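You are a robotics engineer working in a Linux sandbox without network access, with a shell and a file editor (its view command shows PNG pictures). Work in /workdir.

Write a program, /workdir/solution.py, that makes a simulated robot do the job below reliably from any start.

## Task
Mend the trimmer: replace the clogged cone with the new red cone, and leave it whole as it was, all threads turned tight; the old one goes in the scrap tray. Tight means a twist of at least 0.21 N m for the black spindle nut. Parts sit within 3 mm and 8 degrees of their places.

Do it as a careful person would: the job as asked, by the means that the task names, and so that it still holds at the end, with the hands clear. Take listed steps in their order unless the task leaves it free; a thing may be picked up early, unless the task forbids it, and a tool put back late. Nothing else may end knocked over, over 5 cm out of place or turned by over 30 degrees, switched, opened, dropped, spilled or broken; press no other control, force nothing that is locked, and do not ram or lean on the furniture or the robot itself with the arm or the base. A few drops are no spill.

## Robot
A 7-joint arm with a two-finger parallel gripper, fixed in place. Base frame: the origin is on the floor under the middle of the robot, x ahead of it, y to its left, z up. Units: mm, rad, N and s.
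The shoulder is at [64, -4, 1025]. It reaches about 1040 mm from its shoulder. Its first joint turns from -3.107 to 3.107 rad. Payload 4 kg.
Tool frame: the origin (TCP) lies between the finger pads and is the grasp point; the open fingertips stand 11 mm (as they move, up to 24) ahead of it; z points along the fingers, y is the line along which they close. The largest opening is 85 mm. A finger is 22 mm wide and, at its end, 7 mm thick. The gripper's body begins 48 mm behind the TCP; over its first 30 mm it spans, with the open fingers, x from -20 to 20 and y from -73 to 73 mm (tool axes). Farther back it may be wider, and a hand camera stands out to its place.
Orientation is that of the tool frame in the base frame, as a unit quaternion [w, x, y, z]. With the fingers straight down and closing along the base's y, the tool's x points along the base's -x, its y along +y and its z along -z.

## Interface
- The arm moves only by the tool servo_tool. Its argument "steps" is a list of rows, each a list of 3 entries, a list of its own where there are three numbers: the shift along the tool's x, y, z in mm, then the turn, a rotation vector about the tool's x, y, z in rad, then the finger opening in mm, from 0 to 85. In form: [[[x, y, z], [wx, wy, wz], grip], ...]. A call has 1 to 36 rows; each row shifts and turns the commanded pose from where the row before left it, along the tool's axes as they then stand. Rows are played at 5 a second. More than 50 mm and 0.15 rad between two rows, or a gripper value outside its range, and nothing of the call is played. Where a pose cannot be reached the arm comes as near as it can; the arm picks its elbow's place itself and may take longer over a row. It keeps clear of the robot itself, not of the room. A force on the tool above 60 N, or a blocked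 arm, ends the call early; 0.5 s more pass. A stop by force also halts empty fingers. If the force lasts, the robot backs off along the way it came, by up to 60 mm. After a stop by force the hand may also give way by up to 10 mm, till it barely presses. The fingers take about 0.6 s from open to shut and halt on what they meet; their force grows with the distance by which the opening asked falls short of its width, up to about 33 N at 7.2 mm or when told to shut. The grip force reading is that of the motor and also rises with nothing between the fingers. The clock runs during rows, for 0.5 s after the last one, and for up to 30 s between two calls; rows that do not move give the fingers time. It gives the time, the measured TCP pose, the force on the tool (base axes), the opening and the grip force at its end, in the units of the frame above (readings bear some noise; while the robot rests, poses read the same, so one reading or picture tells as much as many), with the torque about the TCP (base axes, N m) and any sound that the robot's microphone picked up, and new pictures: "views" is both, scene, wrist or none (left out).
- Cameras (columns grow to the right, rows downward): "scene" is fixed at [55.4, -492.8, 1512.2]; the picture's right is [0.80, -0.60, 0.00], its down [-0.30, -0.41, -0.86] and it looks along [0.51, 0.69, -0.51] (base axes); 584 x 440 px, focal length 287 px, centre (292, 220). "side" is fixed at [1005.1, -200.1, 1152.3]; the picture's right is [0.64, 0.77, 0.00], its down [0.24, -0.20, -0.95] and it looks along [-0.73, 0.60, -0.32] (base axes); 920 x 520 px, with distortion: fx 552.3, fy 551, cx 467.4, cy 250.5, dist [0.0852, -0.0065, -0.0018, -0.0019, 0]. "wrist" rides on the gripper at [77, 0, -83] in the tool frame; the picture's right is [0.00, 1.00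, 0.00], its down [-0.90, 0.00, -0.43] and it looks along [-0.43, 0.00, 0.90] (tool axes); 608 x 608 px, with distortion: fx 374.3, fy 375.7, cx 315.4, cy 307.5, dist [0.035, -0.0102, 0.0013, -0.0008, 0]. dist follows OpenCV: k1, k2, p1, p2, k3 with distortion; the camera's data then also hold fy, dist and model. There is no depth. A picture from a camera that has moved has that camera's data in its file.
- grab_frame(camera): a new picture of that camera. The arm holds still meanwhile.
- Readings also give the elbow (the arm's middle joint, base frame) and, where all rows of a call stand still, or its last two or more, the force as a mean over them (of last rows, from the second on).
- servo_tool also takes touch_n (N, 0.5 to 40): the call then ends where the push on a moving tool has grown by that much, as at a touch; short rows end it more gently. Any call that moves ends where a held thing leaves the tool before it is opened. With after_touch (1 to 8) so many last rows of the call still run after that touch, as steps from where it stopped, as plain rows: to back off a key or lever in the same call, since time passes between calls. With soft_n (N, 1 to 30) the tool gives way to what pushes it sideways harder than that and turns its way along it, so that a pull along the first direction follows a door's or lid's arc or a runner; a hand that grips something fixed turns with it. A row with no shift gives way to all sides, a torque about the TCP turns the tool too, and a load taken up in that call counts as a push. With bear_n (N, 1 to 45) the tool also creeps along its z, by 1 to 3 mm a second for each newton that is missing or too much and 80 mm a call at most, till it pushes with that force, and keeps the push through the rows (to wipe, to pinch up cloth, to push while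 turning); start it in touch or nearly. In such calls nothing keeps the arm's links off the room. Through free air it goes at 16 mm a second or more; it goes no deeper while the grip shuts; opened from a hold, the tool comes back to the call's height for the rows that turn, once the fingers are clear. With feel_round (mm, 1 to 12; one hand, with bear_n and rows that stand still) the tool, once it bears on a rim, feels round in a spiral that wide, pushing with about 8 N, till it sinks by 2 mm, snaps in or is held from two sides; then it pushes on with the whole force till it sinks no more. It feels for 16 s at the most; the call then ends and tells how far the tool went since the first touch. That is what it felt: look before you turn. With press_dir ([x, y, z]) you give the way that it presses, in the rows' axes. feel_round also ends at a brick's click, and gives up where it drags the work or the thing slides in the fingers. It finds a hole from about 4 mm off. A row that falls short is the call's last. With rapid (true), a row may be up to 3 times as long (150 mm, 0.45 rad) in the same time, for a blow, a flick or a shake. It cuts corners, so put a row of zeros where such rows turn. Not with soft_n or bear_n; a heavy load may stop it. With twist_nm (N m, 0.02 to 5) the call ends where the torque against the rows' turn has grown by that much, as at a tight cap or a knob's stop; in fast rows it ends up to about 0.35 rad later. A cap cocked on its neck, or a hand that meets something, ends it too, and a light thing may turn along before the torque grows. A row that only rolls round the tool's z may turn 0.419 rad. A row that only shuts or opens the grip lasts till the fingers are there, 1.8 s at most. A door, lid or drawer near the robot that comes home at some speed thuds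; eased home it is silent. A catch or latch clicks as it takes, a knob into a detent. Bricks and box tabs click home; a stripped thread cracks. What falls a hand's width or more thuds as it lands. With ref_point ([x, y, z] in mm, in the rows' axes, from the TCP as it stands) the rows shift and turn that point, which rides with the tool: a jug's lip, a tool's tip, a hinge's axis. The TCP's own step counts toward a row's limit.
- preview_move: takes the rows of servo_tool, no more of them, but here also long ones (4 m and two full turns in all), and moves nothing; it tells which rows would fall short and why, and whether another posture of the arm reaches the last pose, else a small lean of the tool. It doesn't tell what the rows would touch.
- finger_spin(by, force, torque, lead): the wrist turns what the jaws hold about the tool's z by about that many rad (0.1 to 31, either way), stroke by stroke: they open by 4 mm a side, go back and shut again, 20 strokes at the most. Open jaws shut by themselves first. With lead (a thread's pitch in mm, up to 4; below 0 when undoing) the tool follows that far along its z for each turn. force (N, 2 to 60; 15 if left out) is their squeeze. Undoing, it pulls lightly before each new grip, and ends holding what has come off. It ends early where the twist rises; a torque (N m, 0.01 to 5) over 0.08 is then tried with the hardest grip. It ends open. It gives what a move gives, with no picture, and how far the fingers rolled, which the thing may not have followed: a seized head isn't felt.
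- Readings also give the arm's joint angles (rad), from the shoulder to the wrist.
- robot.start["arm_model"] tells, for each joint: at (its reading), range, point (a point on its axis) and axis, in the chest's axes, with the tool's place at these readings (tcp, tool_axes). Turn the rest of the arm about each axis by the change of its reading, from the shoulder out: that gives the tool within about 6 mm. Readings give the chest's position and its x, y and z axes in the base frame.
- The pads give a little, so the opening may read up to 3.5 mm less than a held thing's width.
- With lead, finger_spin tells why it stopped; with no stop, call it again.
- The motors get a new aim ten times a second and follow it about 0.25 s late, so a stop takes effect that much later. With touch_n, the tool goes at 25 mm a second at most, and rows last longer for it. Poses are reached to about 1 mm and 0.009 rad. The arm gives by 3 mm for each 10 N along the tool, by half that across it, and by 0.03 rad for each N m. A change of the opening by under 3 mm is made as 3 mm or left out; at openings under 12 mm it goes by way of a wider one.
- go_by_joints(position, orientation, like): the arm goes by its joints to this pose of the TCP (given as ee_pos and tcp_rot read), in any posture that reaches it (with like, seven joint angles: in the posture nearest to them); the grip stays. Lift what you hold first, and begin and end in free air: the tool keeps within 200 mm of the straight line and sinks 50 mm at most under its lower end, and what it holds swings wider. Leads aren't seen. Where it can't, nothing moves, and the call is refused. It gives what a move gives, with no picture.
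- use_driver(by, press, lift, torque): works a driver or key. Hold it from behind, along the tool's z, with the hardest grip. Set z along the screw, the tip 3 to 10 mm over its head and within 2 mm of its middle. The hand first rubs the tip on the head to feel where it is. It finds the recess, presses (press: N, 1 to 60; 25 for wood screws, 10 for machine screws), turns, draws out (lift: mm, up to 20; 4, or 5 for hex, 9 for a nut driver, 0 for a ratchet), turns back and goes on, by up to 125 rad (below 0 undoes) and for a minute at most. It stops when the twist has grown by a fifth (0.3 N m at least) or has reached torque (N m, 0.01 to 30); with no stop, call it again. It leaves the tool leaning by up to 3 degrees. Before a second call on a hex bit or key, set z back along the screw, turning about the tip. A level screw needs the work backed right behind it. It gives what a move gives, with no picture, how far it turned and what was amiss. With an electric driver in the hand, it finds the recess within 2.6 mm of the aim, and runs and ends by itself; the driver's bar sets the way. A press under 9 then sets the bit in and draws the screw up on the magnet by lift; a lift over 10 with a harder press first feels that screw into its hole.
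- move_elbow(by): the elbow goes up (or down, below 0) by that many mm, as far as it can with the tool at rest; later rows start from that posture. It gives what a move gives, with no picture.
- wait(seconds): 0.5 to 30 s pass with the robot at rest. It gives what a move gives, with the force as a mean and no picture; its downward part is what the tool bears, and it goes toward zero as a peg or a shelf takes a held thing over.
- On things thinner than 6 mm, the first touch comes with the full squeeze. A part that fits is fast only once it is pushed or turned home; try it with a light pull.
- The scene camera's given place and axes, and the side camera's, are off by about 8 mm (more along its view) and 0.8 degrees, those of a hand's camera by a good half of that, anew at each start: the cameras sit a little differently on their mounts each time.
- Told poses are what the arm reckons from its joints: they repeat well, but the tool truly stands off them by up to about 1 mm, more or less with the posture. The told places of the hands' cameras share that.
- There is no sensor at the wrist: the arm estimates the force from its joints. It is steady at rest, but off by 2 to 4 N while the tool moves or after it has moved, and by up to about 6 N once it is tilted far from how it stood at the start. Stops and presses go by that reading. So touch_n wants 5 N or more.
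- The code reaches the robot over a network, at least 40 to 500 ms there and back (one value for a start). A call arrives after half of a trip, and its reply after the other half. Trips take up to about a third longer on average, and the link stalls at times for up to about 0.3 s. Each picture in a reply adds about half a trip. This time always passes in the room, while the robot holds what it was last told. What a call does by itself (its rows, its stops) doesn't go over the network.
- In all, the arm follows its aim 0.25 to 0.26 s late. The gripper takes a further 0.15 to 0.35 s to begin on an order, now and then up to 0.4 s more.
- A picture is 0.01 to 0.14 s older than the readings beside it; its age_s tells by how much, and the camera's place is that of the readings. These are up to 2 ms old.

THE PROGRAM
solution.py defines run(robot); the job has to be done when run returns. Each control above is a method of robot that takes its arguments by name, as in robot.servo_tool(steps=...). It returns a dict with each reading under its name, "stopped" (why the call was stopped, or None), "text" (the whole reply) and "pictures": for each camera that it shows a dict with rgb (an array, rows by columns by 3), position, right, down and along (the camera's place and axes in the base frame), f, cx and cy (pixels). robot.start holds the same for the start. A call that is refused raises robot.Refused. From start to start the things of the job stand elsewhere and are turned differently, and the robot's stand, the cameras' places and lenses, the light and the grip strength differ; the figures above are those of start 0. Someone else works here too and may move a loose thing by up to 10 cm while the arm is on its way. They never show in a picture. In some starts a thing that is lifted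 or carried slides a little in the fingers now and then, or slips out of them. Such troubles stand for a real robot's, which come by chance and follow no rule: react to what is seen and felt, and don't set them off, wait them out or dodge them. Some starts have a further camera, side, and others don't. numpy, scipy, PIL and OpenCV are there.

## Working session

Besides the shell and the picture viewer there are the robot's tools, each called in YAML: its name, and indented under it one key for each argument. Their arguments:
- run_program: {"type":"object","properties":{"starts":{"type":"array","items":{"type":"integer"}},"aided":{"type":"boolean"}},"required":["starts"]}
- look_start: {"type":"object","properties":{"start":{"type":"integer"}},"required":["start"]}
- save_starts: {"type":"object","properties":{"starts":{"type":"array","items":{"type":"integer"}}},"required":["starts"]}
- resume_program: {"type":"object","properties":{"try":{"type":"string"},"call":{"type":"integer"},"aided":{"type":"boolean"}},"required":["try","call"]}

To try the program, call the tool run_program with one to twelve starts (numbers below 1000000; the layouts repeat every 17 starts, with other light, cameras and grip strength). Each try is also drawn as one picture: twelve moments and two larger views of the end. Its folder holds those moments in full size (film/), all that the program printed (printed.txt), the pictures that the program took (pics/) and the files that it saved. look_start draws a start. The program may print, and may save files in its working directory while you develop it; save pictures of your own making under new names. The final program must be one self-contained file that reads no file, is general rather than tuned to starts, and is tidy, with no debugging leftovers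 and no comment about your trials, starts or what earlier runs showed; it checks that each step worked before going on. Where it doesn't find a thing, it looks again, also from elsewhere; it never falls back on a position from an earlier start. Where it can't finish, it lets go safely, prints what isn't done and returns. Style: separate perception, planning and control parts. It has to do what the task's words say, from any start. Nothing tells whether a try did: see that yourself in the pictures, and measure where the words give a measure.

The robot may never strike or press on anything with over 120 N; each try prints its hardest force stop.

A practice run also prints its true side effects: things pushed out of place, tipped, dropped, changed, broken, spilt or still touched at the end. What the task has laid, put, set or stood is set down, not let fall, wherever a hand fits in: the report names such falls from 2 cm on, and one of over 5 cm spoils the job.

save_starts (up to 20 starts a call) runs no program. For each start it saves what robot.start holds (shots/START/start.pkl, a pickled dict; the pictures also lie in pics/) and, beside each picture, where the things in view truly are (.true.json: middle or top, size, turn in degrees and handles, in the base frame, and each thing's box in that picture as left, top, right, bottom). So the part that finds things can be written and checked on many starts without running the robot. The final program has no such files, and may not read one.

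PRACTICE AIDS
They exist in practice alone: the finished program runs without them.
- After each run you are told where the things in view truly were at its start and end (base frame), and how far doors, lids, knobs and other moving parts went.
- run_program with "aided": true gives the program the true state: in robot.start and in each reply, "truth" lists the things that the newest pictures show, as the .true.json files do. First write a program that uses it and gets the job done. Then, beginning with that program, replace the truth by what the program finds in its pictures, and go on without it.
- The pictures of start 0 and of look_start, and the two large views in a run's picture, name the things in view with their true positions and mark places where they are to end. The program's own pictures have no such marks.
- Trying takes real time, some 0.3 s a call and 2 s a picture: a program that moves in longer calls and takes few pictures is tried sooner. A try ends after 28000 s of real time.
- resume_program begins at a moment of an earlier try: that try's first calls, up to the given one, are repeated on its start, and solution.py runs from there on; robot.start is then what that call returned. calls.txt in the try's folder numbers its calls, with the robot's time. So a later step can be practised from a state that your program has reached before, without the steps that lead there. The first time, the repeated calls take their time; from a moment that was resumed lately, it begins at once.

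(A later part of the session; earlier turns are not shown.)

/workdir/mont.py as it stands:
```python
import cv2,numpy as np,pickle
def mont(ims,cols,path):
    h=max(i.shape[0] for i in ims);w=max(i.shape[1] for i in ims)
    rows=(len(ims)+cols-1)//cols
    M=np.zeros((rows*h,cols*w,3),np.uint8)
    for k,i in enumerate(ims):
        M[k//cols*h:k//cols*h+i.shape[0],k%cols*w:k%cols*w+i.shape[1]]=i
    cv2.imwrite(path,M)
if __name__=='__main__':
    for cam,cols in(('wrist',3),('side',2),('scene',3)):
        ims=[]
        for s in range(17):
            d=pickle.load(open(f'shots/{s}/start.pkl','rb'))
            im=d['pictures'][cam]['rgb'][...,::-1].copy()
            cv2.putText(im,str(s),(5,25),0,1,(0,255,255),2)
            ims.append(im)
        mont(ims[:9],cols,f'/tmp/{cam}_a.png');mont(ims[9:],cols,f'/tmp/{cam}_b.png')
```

View /tmp/wrist_a.png

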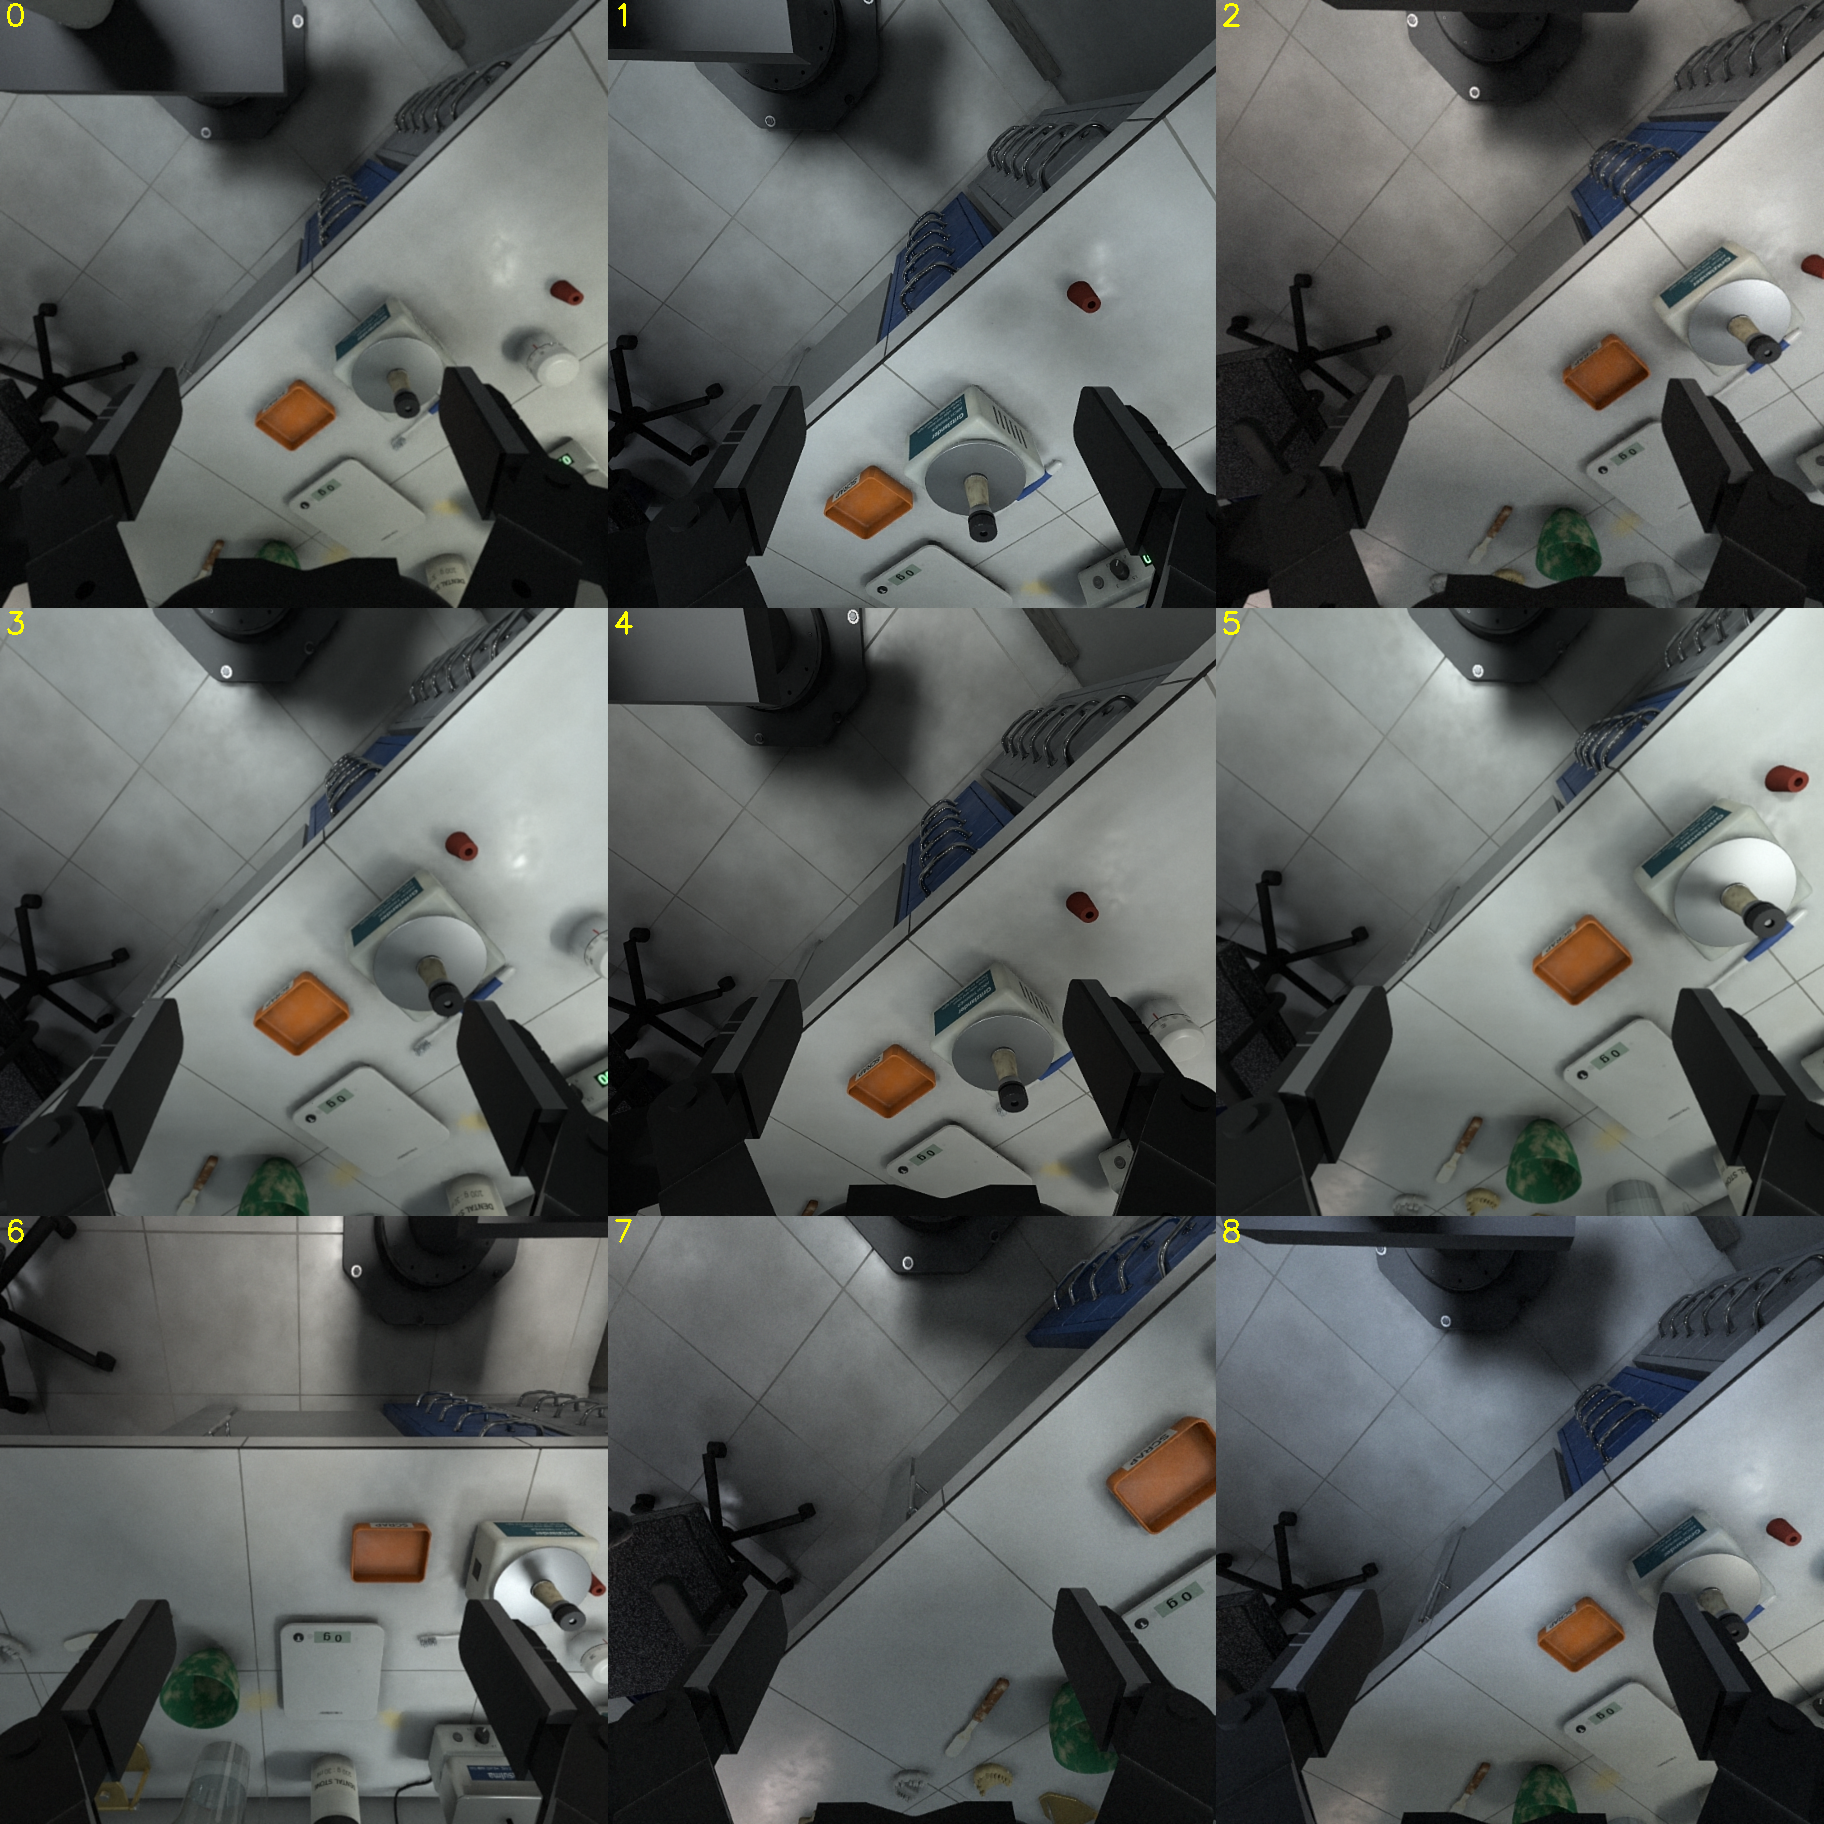

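View /tmp/wrist_b.png

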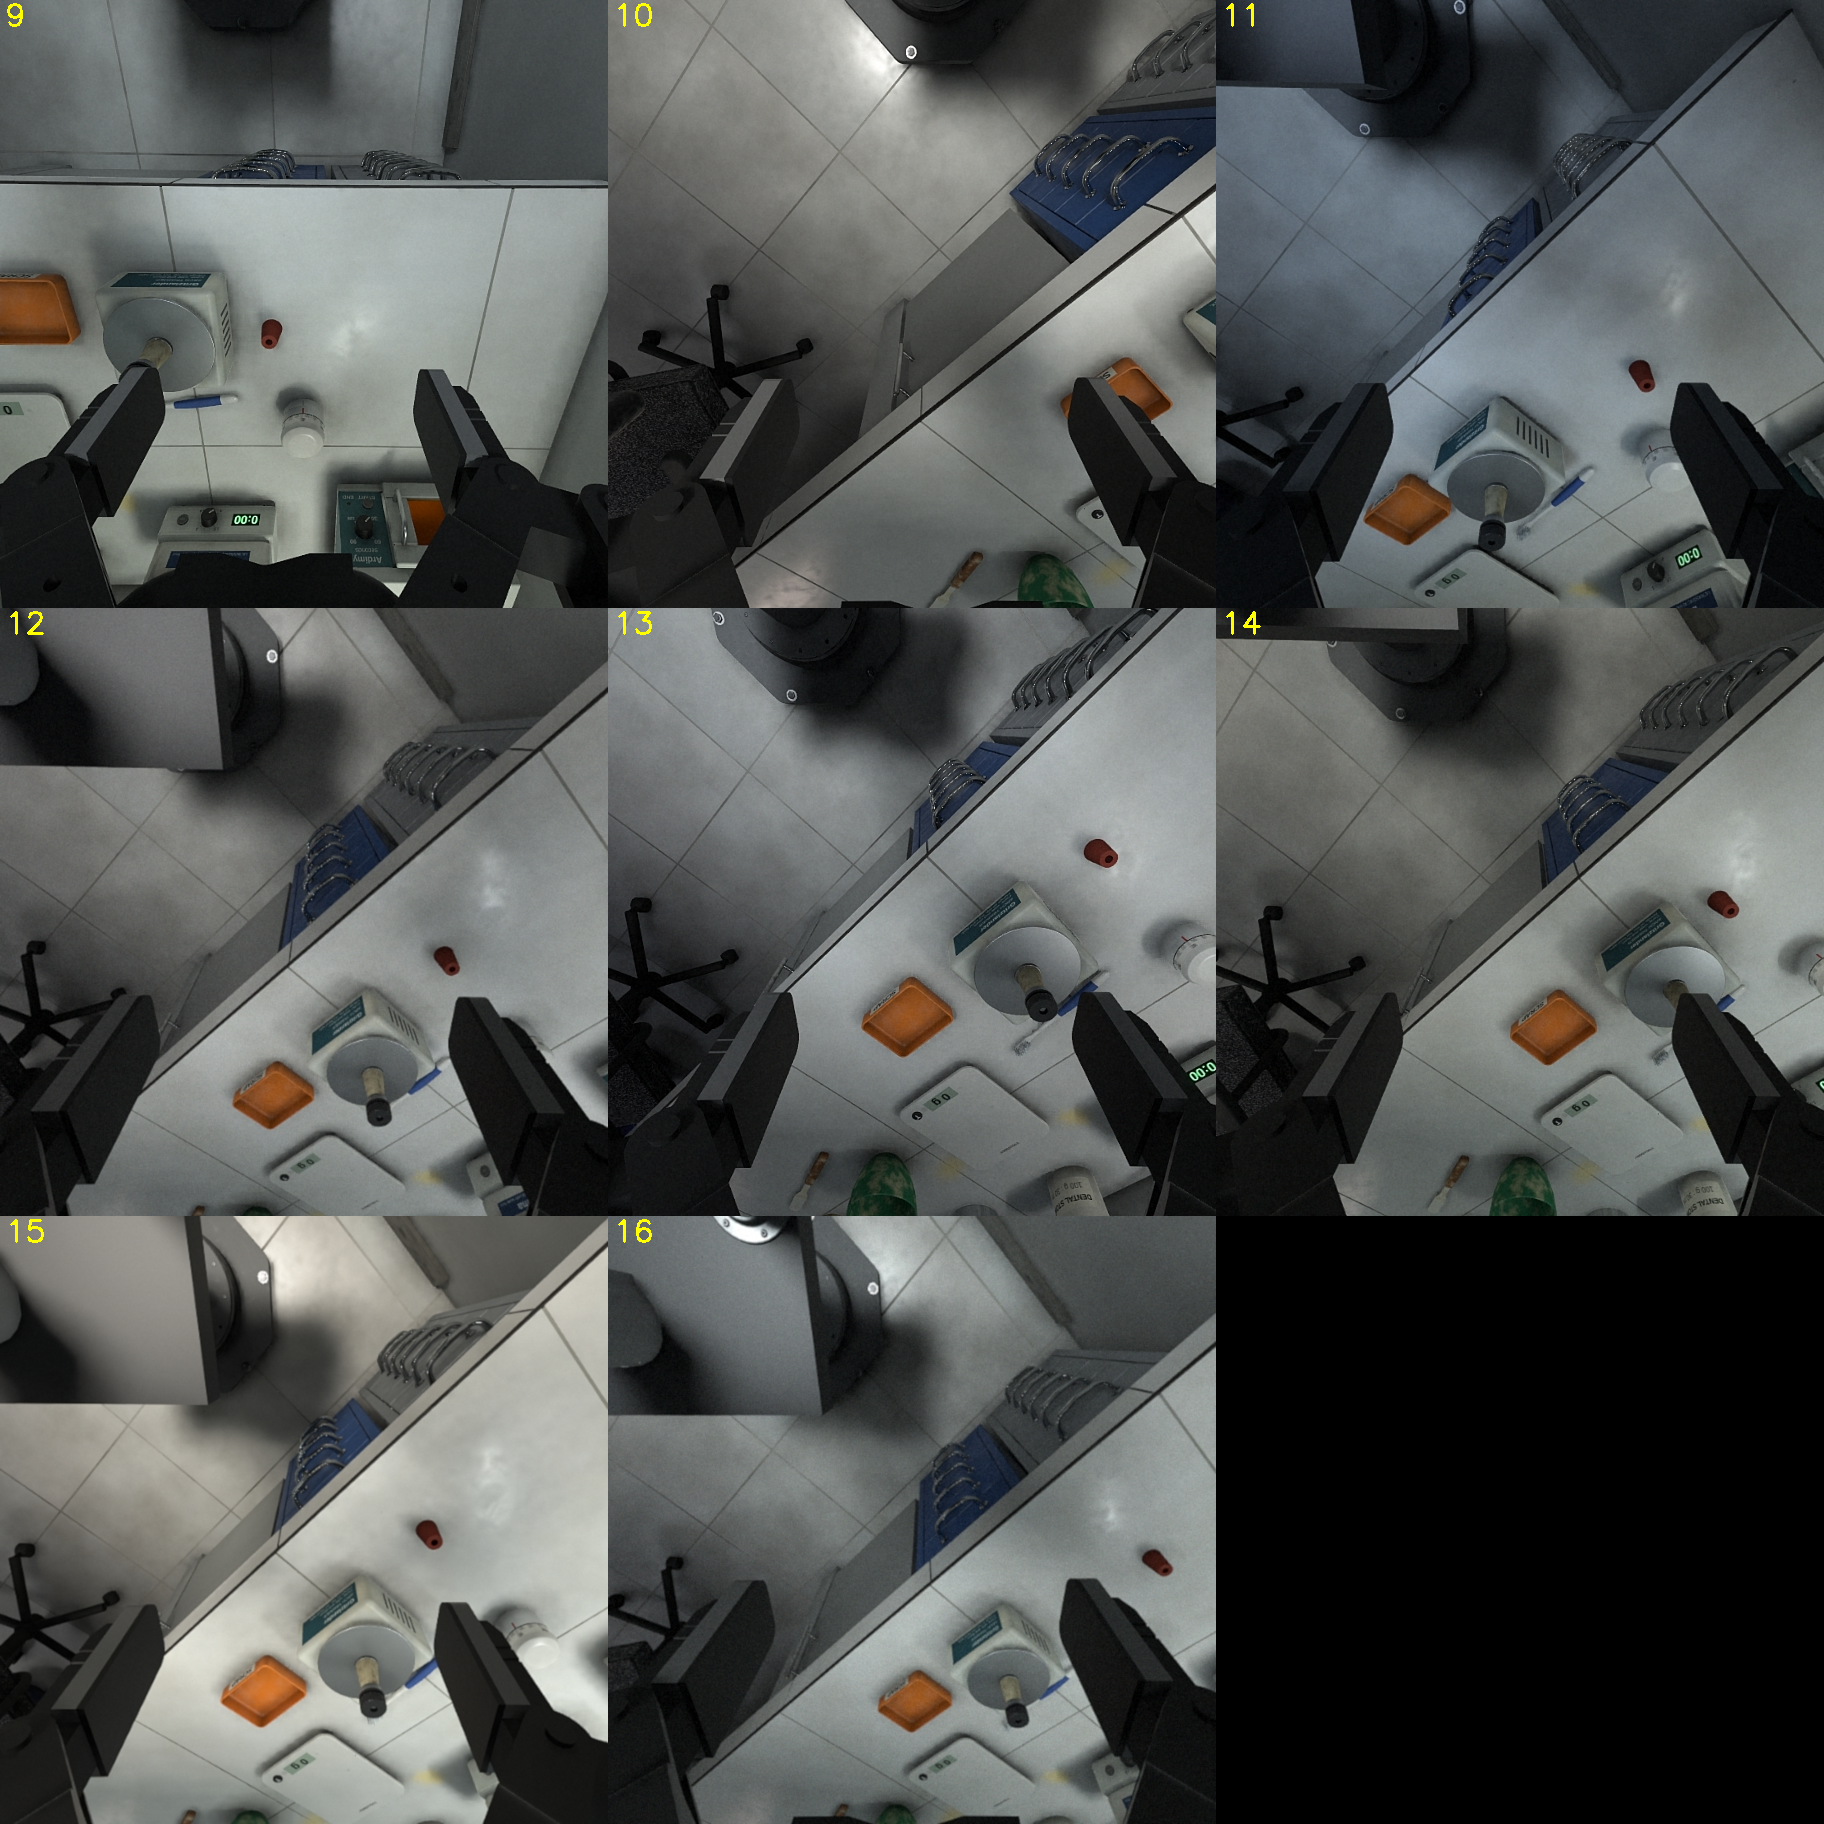

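View /tmp/side_a.png

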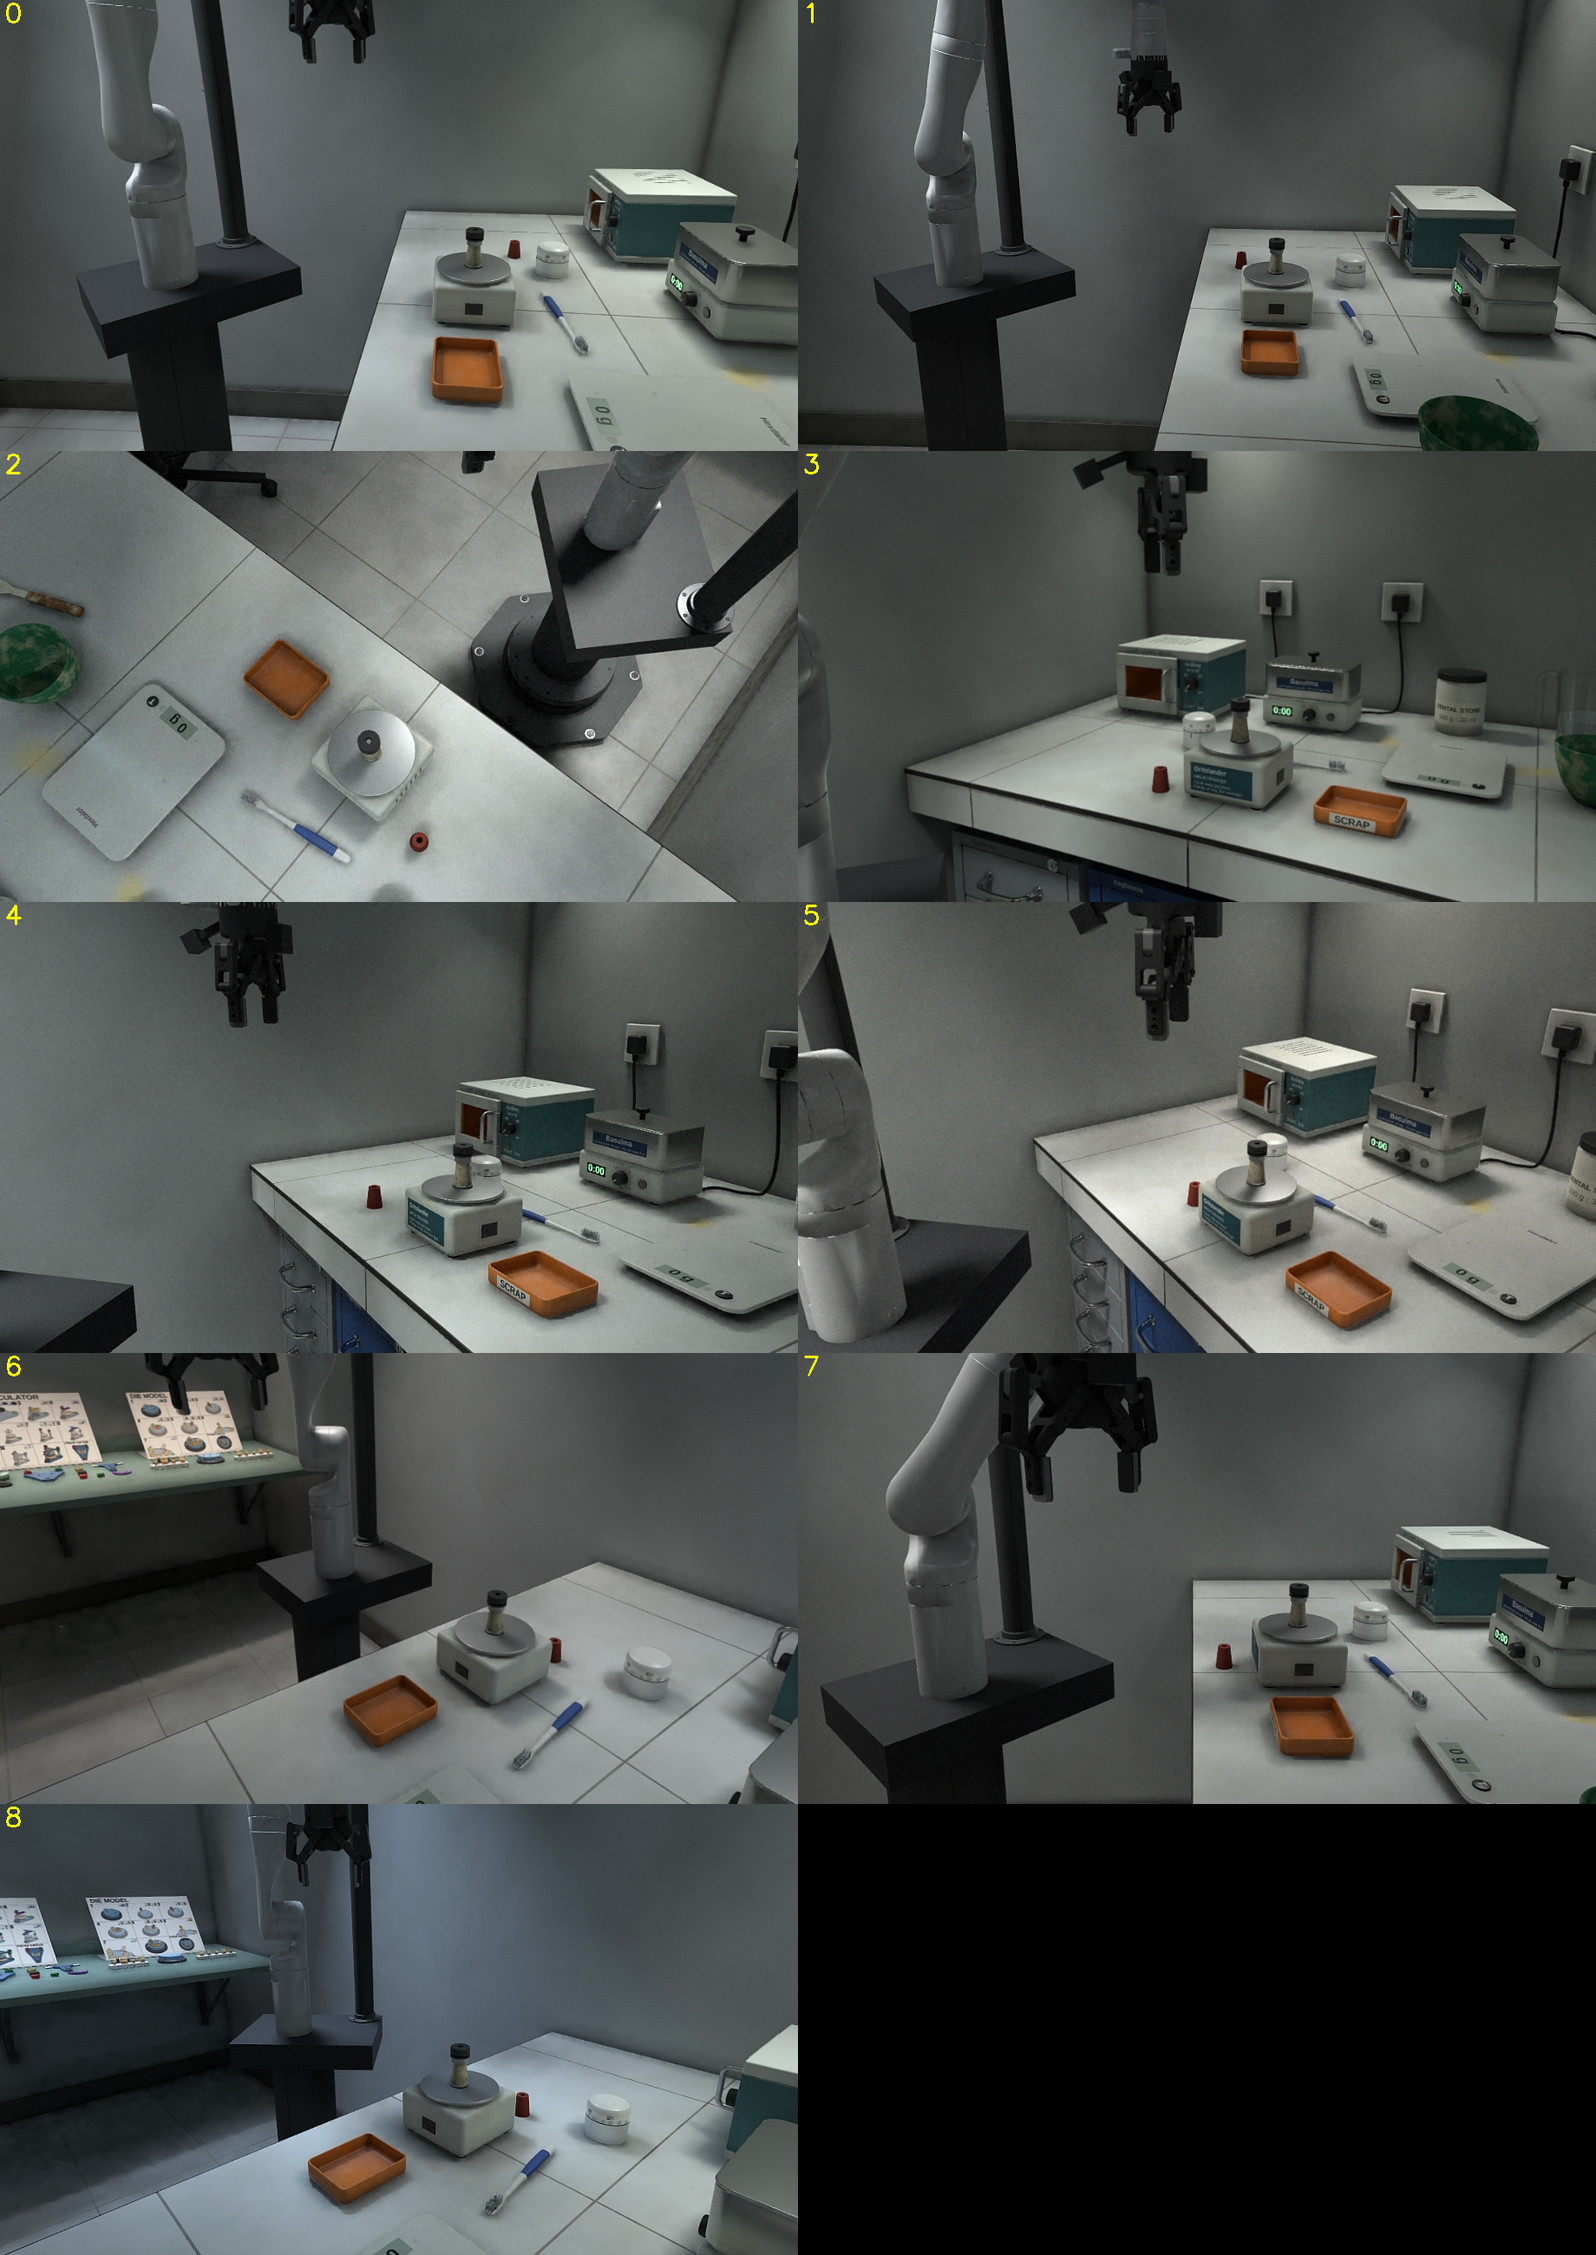

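View /tmp/scene_a.png

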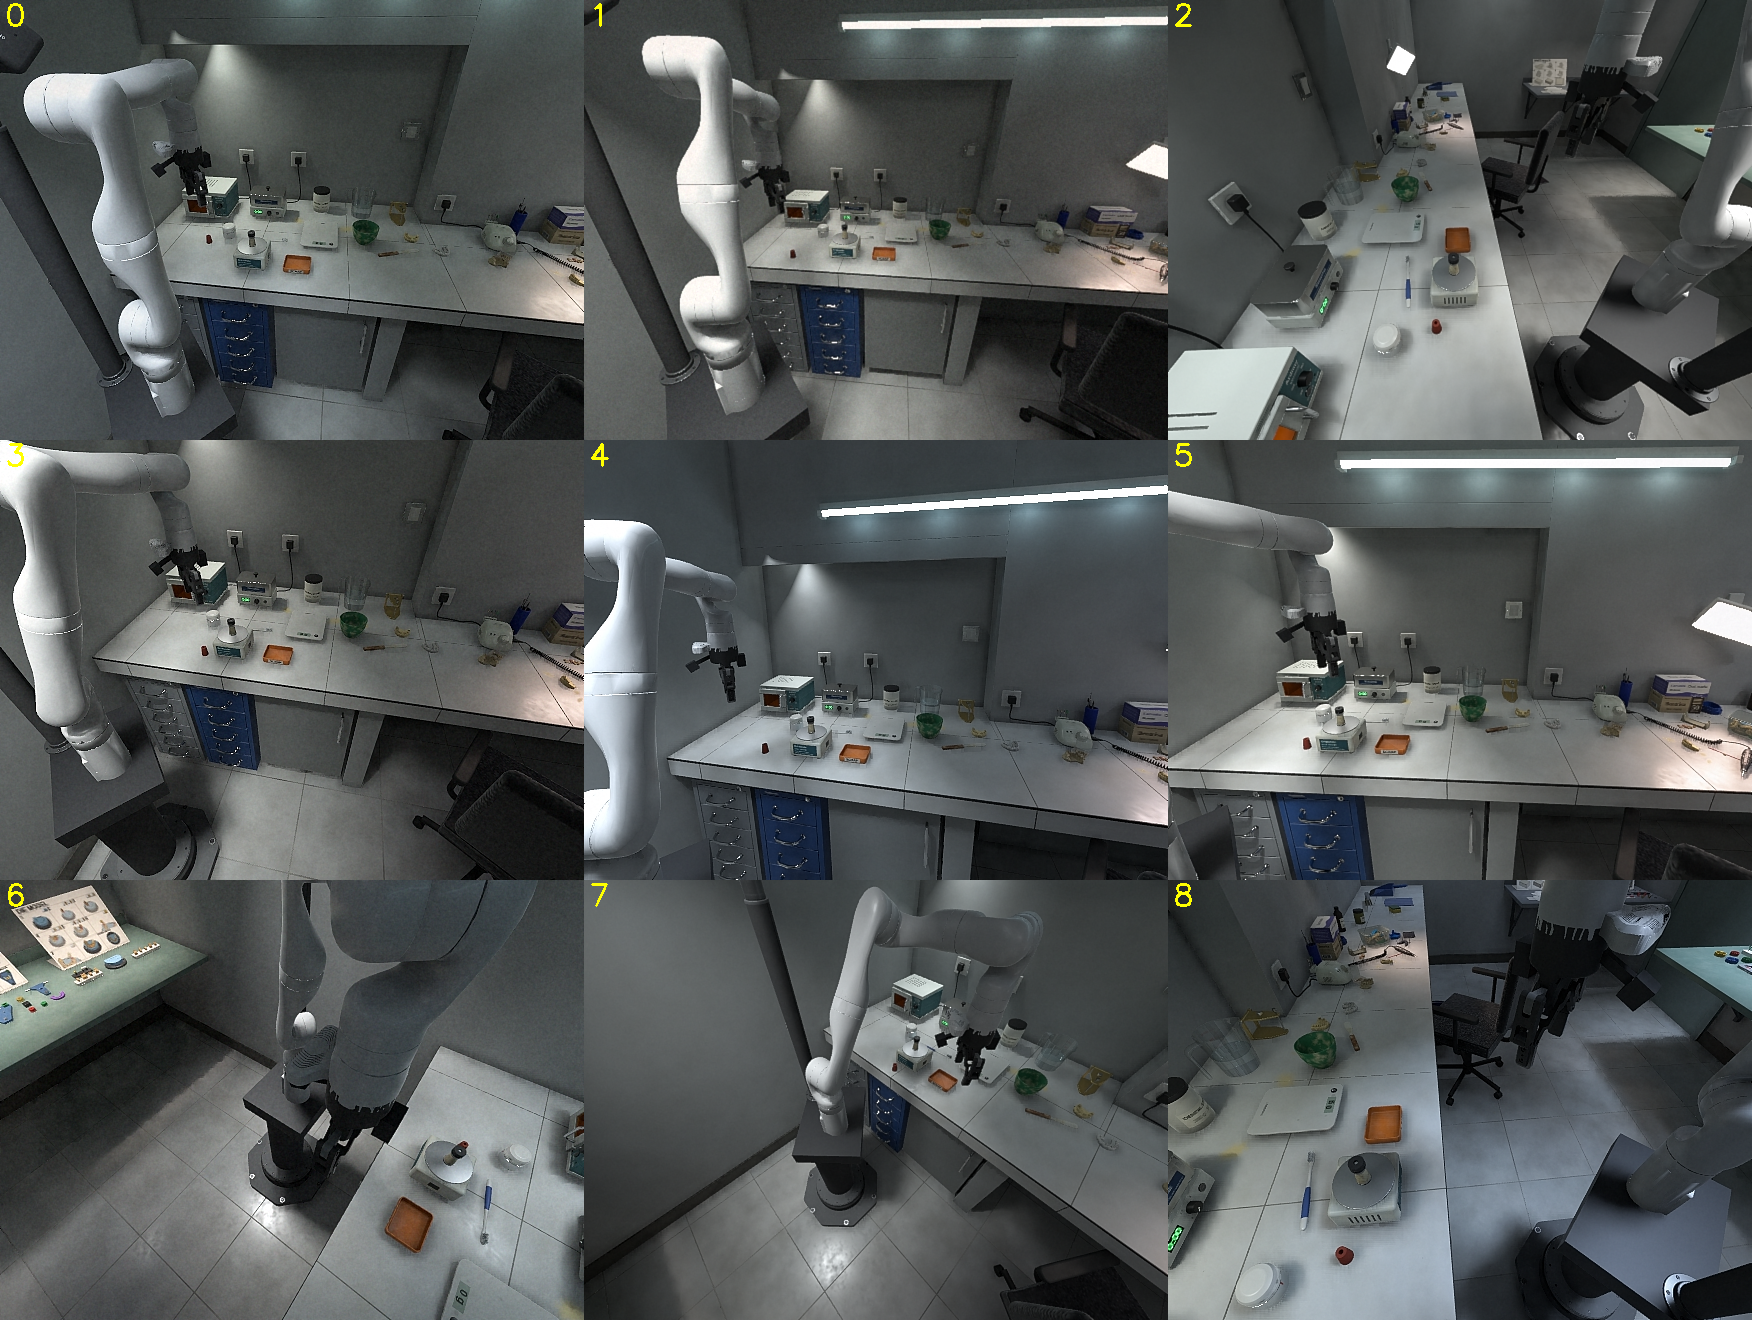

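```bash
cd /workdir; python3 -c "
import pickle,cv2,json
from mont import mont
ims=[]
for s,c in((3,'side'),(7,'side'),(5,'side'),(1,'wrist'),(5,'wrist'),(13,'wrist')):
    d=pickle.load(open(f'shots/{s}/start.pkl','rb'))
    t=[t for t in json.load(open(f'shots/{s}/pics/000_{c}.true.json'))['things'] if t['name']=='clogged cone'][0]['box']
    x,y=(t[0]+t[2])//2,(t[1]+t[3])//2
    im=d['pictures'][c]['rgb'][max(0,y-60):y+60,x-60:x+60,::-1]
    ims.append(cv2.resize(im,None,fx=4,fy=4,interpolation=cv2.INTER_CUBIC))
mont(ims,3,'/tmp/a.png')
"
```

```text
(no output)
```

View /tmp/a.png

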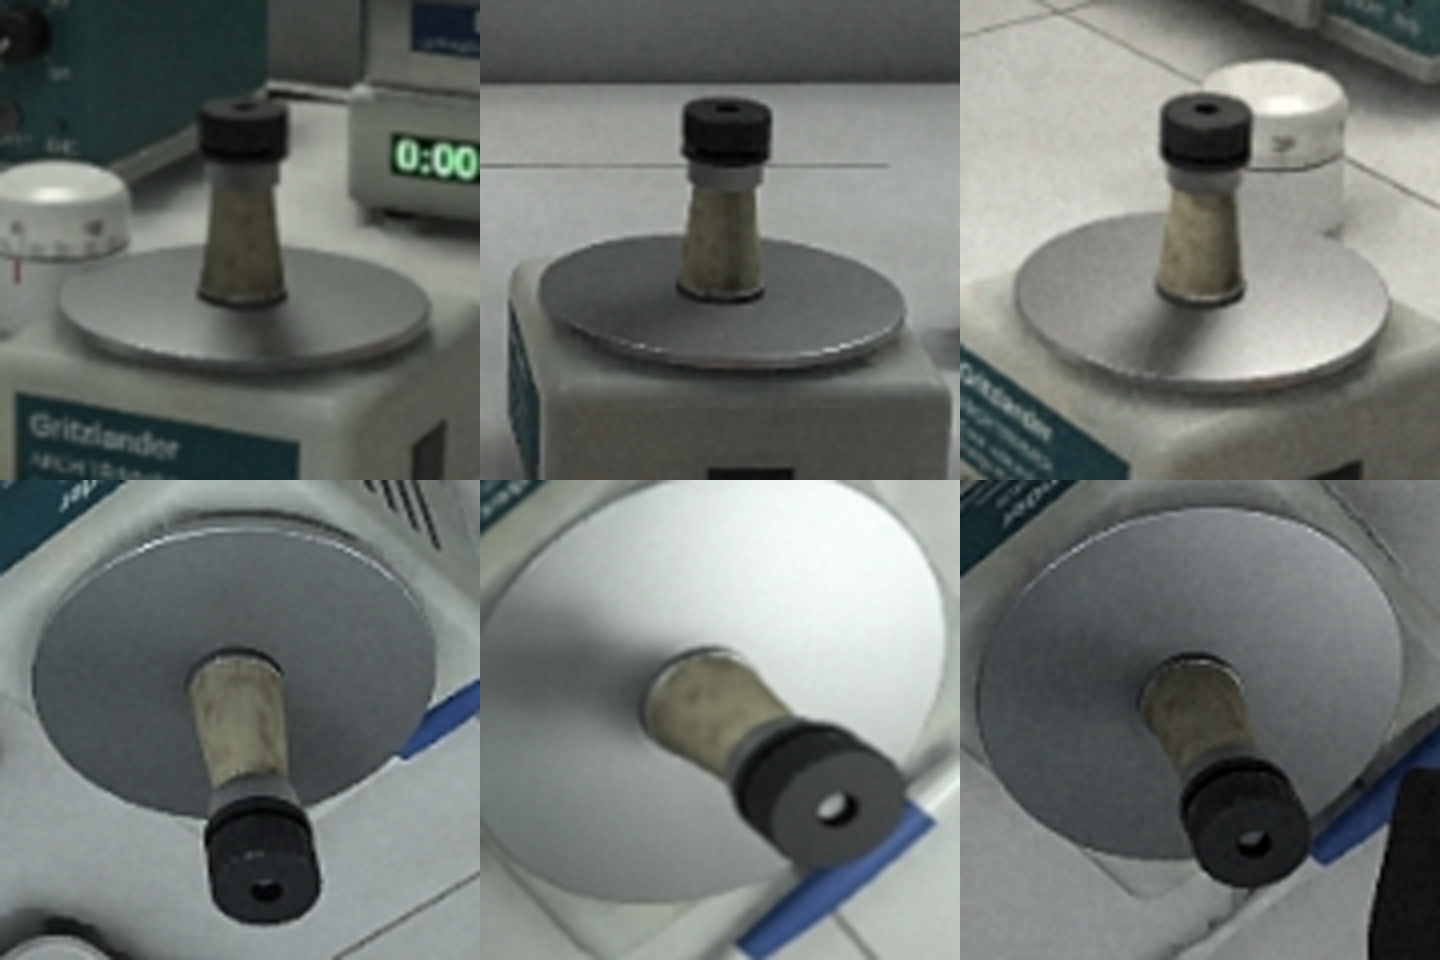

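```bash
mkdir -p /workdir/dev; cd /workdir; cat > dev/xlib.py <<'E'
import numpy as np, cv2, pickle
from scipy.spatial.transform import Rotation as Rot
def quat_R(q): return Rot.from_quat([q[1],q[2],q[3],q[0]]).as_matrix()
def down_R(yaw): return Rot.from_euler('z',yaw).as_matrix()@np.diag([-1.,1,-1])
class X:
    def __init__(s,robot):
        s.r=robot; s.last=robot.start; s.grip=85.; s.n=0; s.log=[]
    @property
    def p(s): return np.array(s.last['ee_pos'],float)
    @property
    def R(s): return quat_R(s.last['tcp_rot'])
    @property
    def yaw(s):
        R=s.R; return np.arctan2(-R[1,0],-R[0,0])
    def note(s,tag,r,full=False):
        s.last=r
        if full: print('##',tag,'\n',r['text'])
        else: print('##',tag,'t',r['time'],'p',r['ee_pos'],'yaw %.3f'%s.yaw,'tilt',np.round(s.R[:2,2],4),'F',r['contact_force'],'T',r['torque'],'w',r['grip_width'],r['finger_force'],'q',r['joint angles'],r['stopped'])
        return r
    def rows(s,p,yaw,step=40,grip=None,tilt=None):
        if grip is not None: s.grip=grip
        p0,R0,y0=s.p,s.R,s.yaw
        dy=(yaw-y0+np.pi)%(2*np.pi)-np.pi
        R1=down_R(yaw) if tilt is None else down_R(yaw)@Rot.from_rotvec(tilt).as_matrix()
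        w=Rot.from_matrix(R0.T@R1).as_rotvec()
        n=int(max(1,np.ceil(np.linalg.norm(np.array(p)-p0)/step),np.ceil(np.linalg.norm(w)/0.14)))
        out=[];R=R0
        for i in range(n):
            out.append([(R.T@(np.array(p)-p0)/n).tolist(),(w/n).tolist(),float(s.grip)])
            R=R@Rot.from_rotvec(w/n).as_matrix()
        return out
    def move(s,p,yaw=None,step=40,grip=None,tag='move',tilt=None,hold=0,full=False,**k):
        yaw=s.yaw if yaw is None else yaw
        rows=s.rows(p,yaw,step,grip,tilt)+[[[0,0,0],[0,0,0],float(s.grip)]]*hold
        while rows:
            r=s.r.servo_tool(steps=rows[:36],**k); rows=rows[36:]
            s.note(f'{tag} {np.round(p,1)} {yaw:.3f}',r,full)
            if r['stopped']: break
        return r
    def jaw(s,g,full=False):
        s.grip=g
        return s.note(f'jaw {g}',s.r.servo_tool(steps=[[[0,0,0],[0,0,0],float(g)]]),full)
    def snap(s,tag,cam='wrist'):
        r=s.r.grab_frame(camera=cam)
        d=dict(r); 
        if 'ee_pos' not in d: d.update({k:s.last[k] for k in('ee_pos','tcp_rot','grip_width')})
        pickle.dump(d,open(f'snap_{s.n:02d}_{tag}.pkl','wb')); s.n+=1
        return r
def truth(r,name):
    T=r['truth']
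    if isinstance(T,dict): T=T.get('things',T)
    for t in T:
        if t['name']==name: return t
E
cat > dev/e1.py <<'E'
def run(robot):
    x=X(robot)
    print(robot.start['truth'])
    N=np.array(truth(robot.start,'black spindle nut')['centre'])
    az=np.arctan2(N[1],N[0]-60)
    y0=az-np.pi/2
    x.move([N[0],N[1],1000],y0,full=True)
    r=x.snap('a'); print(r.keys(), r['text'])
    for dy in (0,-np.pi/2,-np.pi*0.99):
        x.move([N[0],N[1],935],y0+dy); x.move([N[0],N[1],935],y0+dy); x.snap('b')
    x.move([N[0],N[1],935],y0-np.pi/2)
    x.move([N[0],N[1],895],grip=50,step=15); x.move([N[0],N[1],895]); x.snap('c')
    x.jaw(0,True); x.snap('d'); x.snap('d','side')
    for i in range(4):
        r=robot.finger_spin(by=-6.3,force=30,lead=-1.25,torque=0.6); x.note('spin',r,True); x.snap('e'); 
        r=x.snap('e','side'); print(r['truth'])
        if r['grip_width']<32: break
E
cat dev/xlib.py dev/e1.py > solution.py
```

```text
(no output)
```

run_program:
  starts: [3]
  aided: true

```text
start 3: the program crashed; ended at 50 s after 21 calls; force stops 0; side effects: none; picture: runs/002_start3/film.png
truly, at the start (base frame, mm): red cone middle [460.0, 331.0, 758.0], turned -10.0 degrees; steel flange middle [576.0, 294.0, 864.0], turned -45.0 degrees; black spindle nut middle [576.0, 294.0, 877.0], turned -45.0 degrees; clogged cone middle [576.0, 294.0, 842.0], turned -45.0 degrees; scrap tray top [700.0, 149.0, 744.0], turned -45.0 degrees; arch trimmer middle [576.0, 294.0, 811.0], turned -45.0 degrees; scrap tray middle [700.0, 149.0, 752.0], turned -45.0 degrees
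truly, at the end (base frame, mm): red cone middle [460.0, 331.0, 758.0], turned -10.0 degrees; steel flange middle [576.0, 294.0, 864.0], turned -45.0 degrees; black spindle nut middle [576.0, 294.0, 878.0], turned -45.0 degrees; clogged cone middle [576.0, 294.0, 842.0], turned -45.0 degrees; scrap tray top [700.0, 149.0, 744.0], turned -45.0 degrees; arch trimmer middle [576.0, 294.0, 811.0], turned -45.0 degrees; cast brush middle [700.0, 375.0, 748.0], turned -37.0 degrees; scrap tray middle [700.0, 149.0, 752.0], turned -45.0 degrees; dial middle [580.0, 523.0, 788.0], turned to 0.0 degrees (shut 0.0, open 355.0); kitchen timer middle [580.0, 523.0, 757.0], turned -45.0 degrees; bath time dial middle [819.0, 543.0, 775.0], turned to 0.0 degrees (shut 0.0, open 270.0); top blue cabinet drawer middle [527.0, 329.0, 526.0], slid to 0.0 (shut 0.0, open 315.0); bath go key middle [854.0, 518.0, 775.0], slid to -0.0 (shut 0.0, open 2.0); kitchen scale tare button middle [904.0, 162.0, 759.0], slid to -0.0 (shut 0.0, open 2.0); kitchen scale middle [926.0, 262.0, 749.0], turned -45.0 degrees; curing time dial middle [609.0, 681.0, 825.0], turned to 0.0 degrees (shut 0.0, open 270.0)
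truly, parts that move: dial turns from 0 (shut) to 355 (open) degrees: 0 at the start, 0 to 0 on the way, 0 at the end; bath time dial turns from 0 (shut) to 270 (open) degrees: 0 at the start, 0 to 0 on the way, 0 at the end; bath go key slides from 0 (shut) to 2 (open) mm: -0 at the start, -0 to -0 on the way, -0 at the end; curing time dial turns from 0 (shut) to 270 (open) degrees: 0 at the start, 0 to 0 on the way, 0 at the end; kitchen scale tare button slides from 0 (shut) to 2 (open) mm: -0 at the start, -0 to -0 on the way, -0 at the end; top blue cabinet drawer slides from 0 (shut) to 315 (open) mm: 0 at the start, 0 to 0 on the way, 0 at the end
'clogged cone', 'centre': [576.0, 294.0, 842.0], 'size': [28.0, 28.0, 36.0], 'yaw': -45.0, 'tilt': 0, 'foot_top_z': [824.0, 860.0]}, {'name': 'scrap tray', 'top': [700.0, 149.0, 744.0], 'size': [104.0, 84.0], 'yaw': -45.0}, {'name': 'arch trimmer', 'centre': [576.0, 294.0, 811.0], 'size': [132.0, 132.0, 141.0], 'yaw': -45.0, 'tilt': 0, 'foot_top_z': [740.0, 881.0]}, {'name': 'cast brush', 'centre': [700.0, 375.0, 748.0], 'size': [190.0, 15.0, 17.0], 'yaw': -37.0, 'tilt': 0, 'foot_top_z': [740.0, 757.0], 'handles': [[669.0, 398.0, 744.0]]}, {'name': 'scrap tray', 'centre': [700.0, 149.0, 752.0], 'size': [110.0, 90.0, 25.0], 'yaw': -45.0, 'tilt': 0, 'foot_top_z': [740.0, 765.0]}, {'name': 'dial', 'centre': [580.0, 523.0, 788.0], 'moves': 'turns', 'axis': [0.0, 0.0, -1.0], 'pivot': [580.0, 523.0, 779.0], 'now': 0.0, 'shut_open': [0.0, 355.0]}, {'name': 'kitchen timer', 'centre': [580.0, 523.0, 757.0], 'size': [62.0, 62.0, 34.0], 'yaw': -45.0, 'tilt': 0, 'foot_top_z': [740.0, 774.0]}, {'name': 'bath time dial', 'centre': [819.0, 543.0, 775.0], 'handles': [[818.0, 543.0, 775.0]], 'moves': 'turns', 'axis': [0.71, 0.71, 0.0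], 'pivot': [824.0, 549.0, 775.0], 'now': 0.0, 'shut_open': [0.0, 270.0]}, {'name': 'top blue cabinet drawer', 'centre': [527.0, 329.0, 526.0], 'handles': [[417.0, 219.0, 543.0]], 'moves': 'slides', 'axis': [-0.71, -0.71, 0.0], 'now': 0.0, 'shut_open': [0.0, 315.0]}, {'name': 'bath go key', 'centre': [854.0, 518.0, 775.0], 'handles': [[853.0, 517.0, 775.0]], 'moves': 'slides', 'axis': [0.71, 0.71, 0.0], 'now': -0.0, 'shut_open': [0.0, 2.0]}, {'name': 'kitchen scale tare button', 'centre': [904.0, 162.0, 759.0], 'handles': [[904.0, 162.0, 761.0]], 'moves': 'slides', 'axis': [0.0, 0.0, -1.0], 'now': -0.0, 'shut_open': [0.0, 2.0]}, {'name': 'kitchen scale', 'centre': [926.0, 262.0, 749.0], 'size': [170.0, 220.0, 18.0], 'yaw': -45.0, 'tilt': 0, 'foot_top_z': [740.0, 758.0]}, {'name': 'curing time dial', 'centre': [609.0, 681.0, 825.0], 'handles': [[609.0, 680.0, 825.0]], 'moves': 'turns', 'axis': [0.71, 0.71, 0.0], 'pivot': [615.0, 686.0, 825.0], 'now': 0.0, 'shut_open': [0.0, 270.0]}]
Traceback (most recent call last):
  File "solution.py", line 70, in run
    if r['grip_width']<32: break
       ~^^^^^^^^^^^^^^
KeyError: 'grip_width'
```

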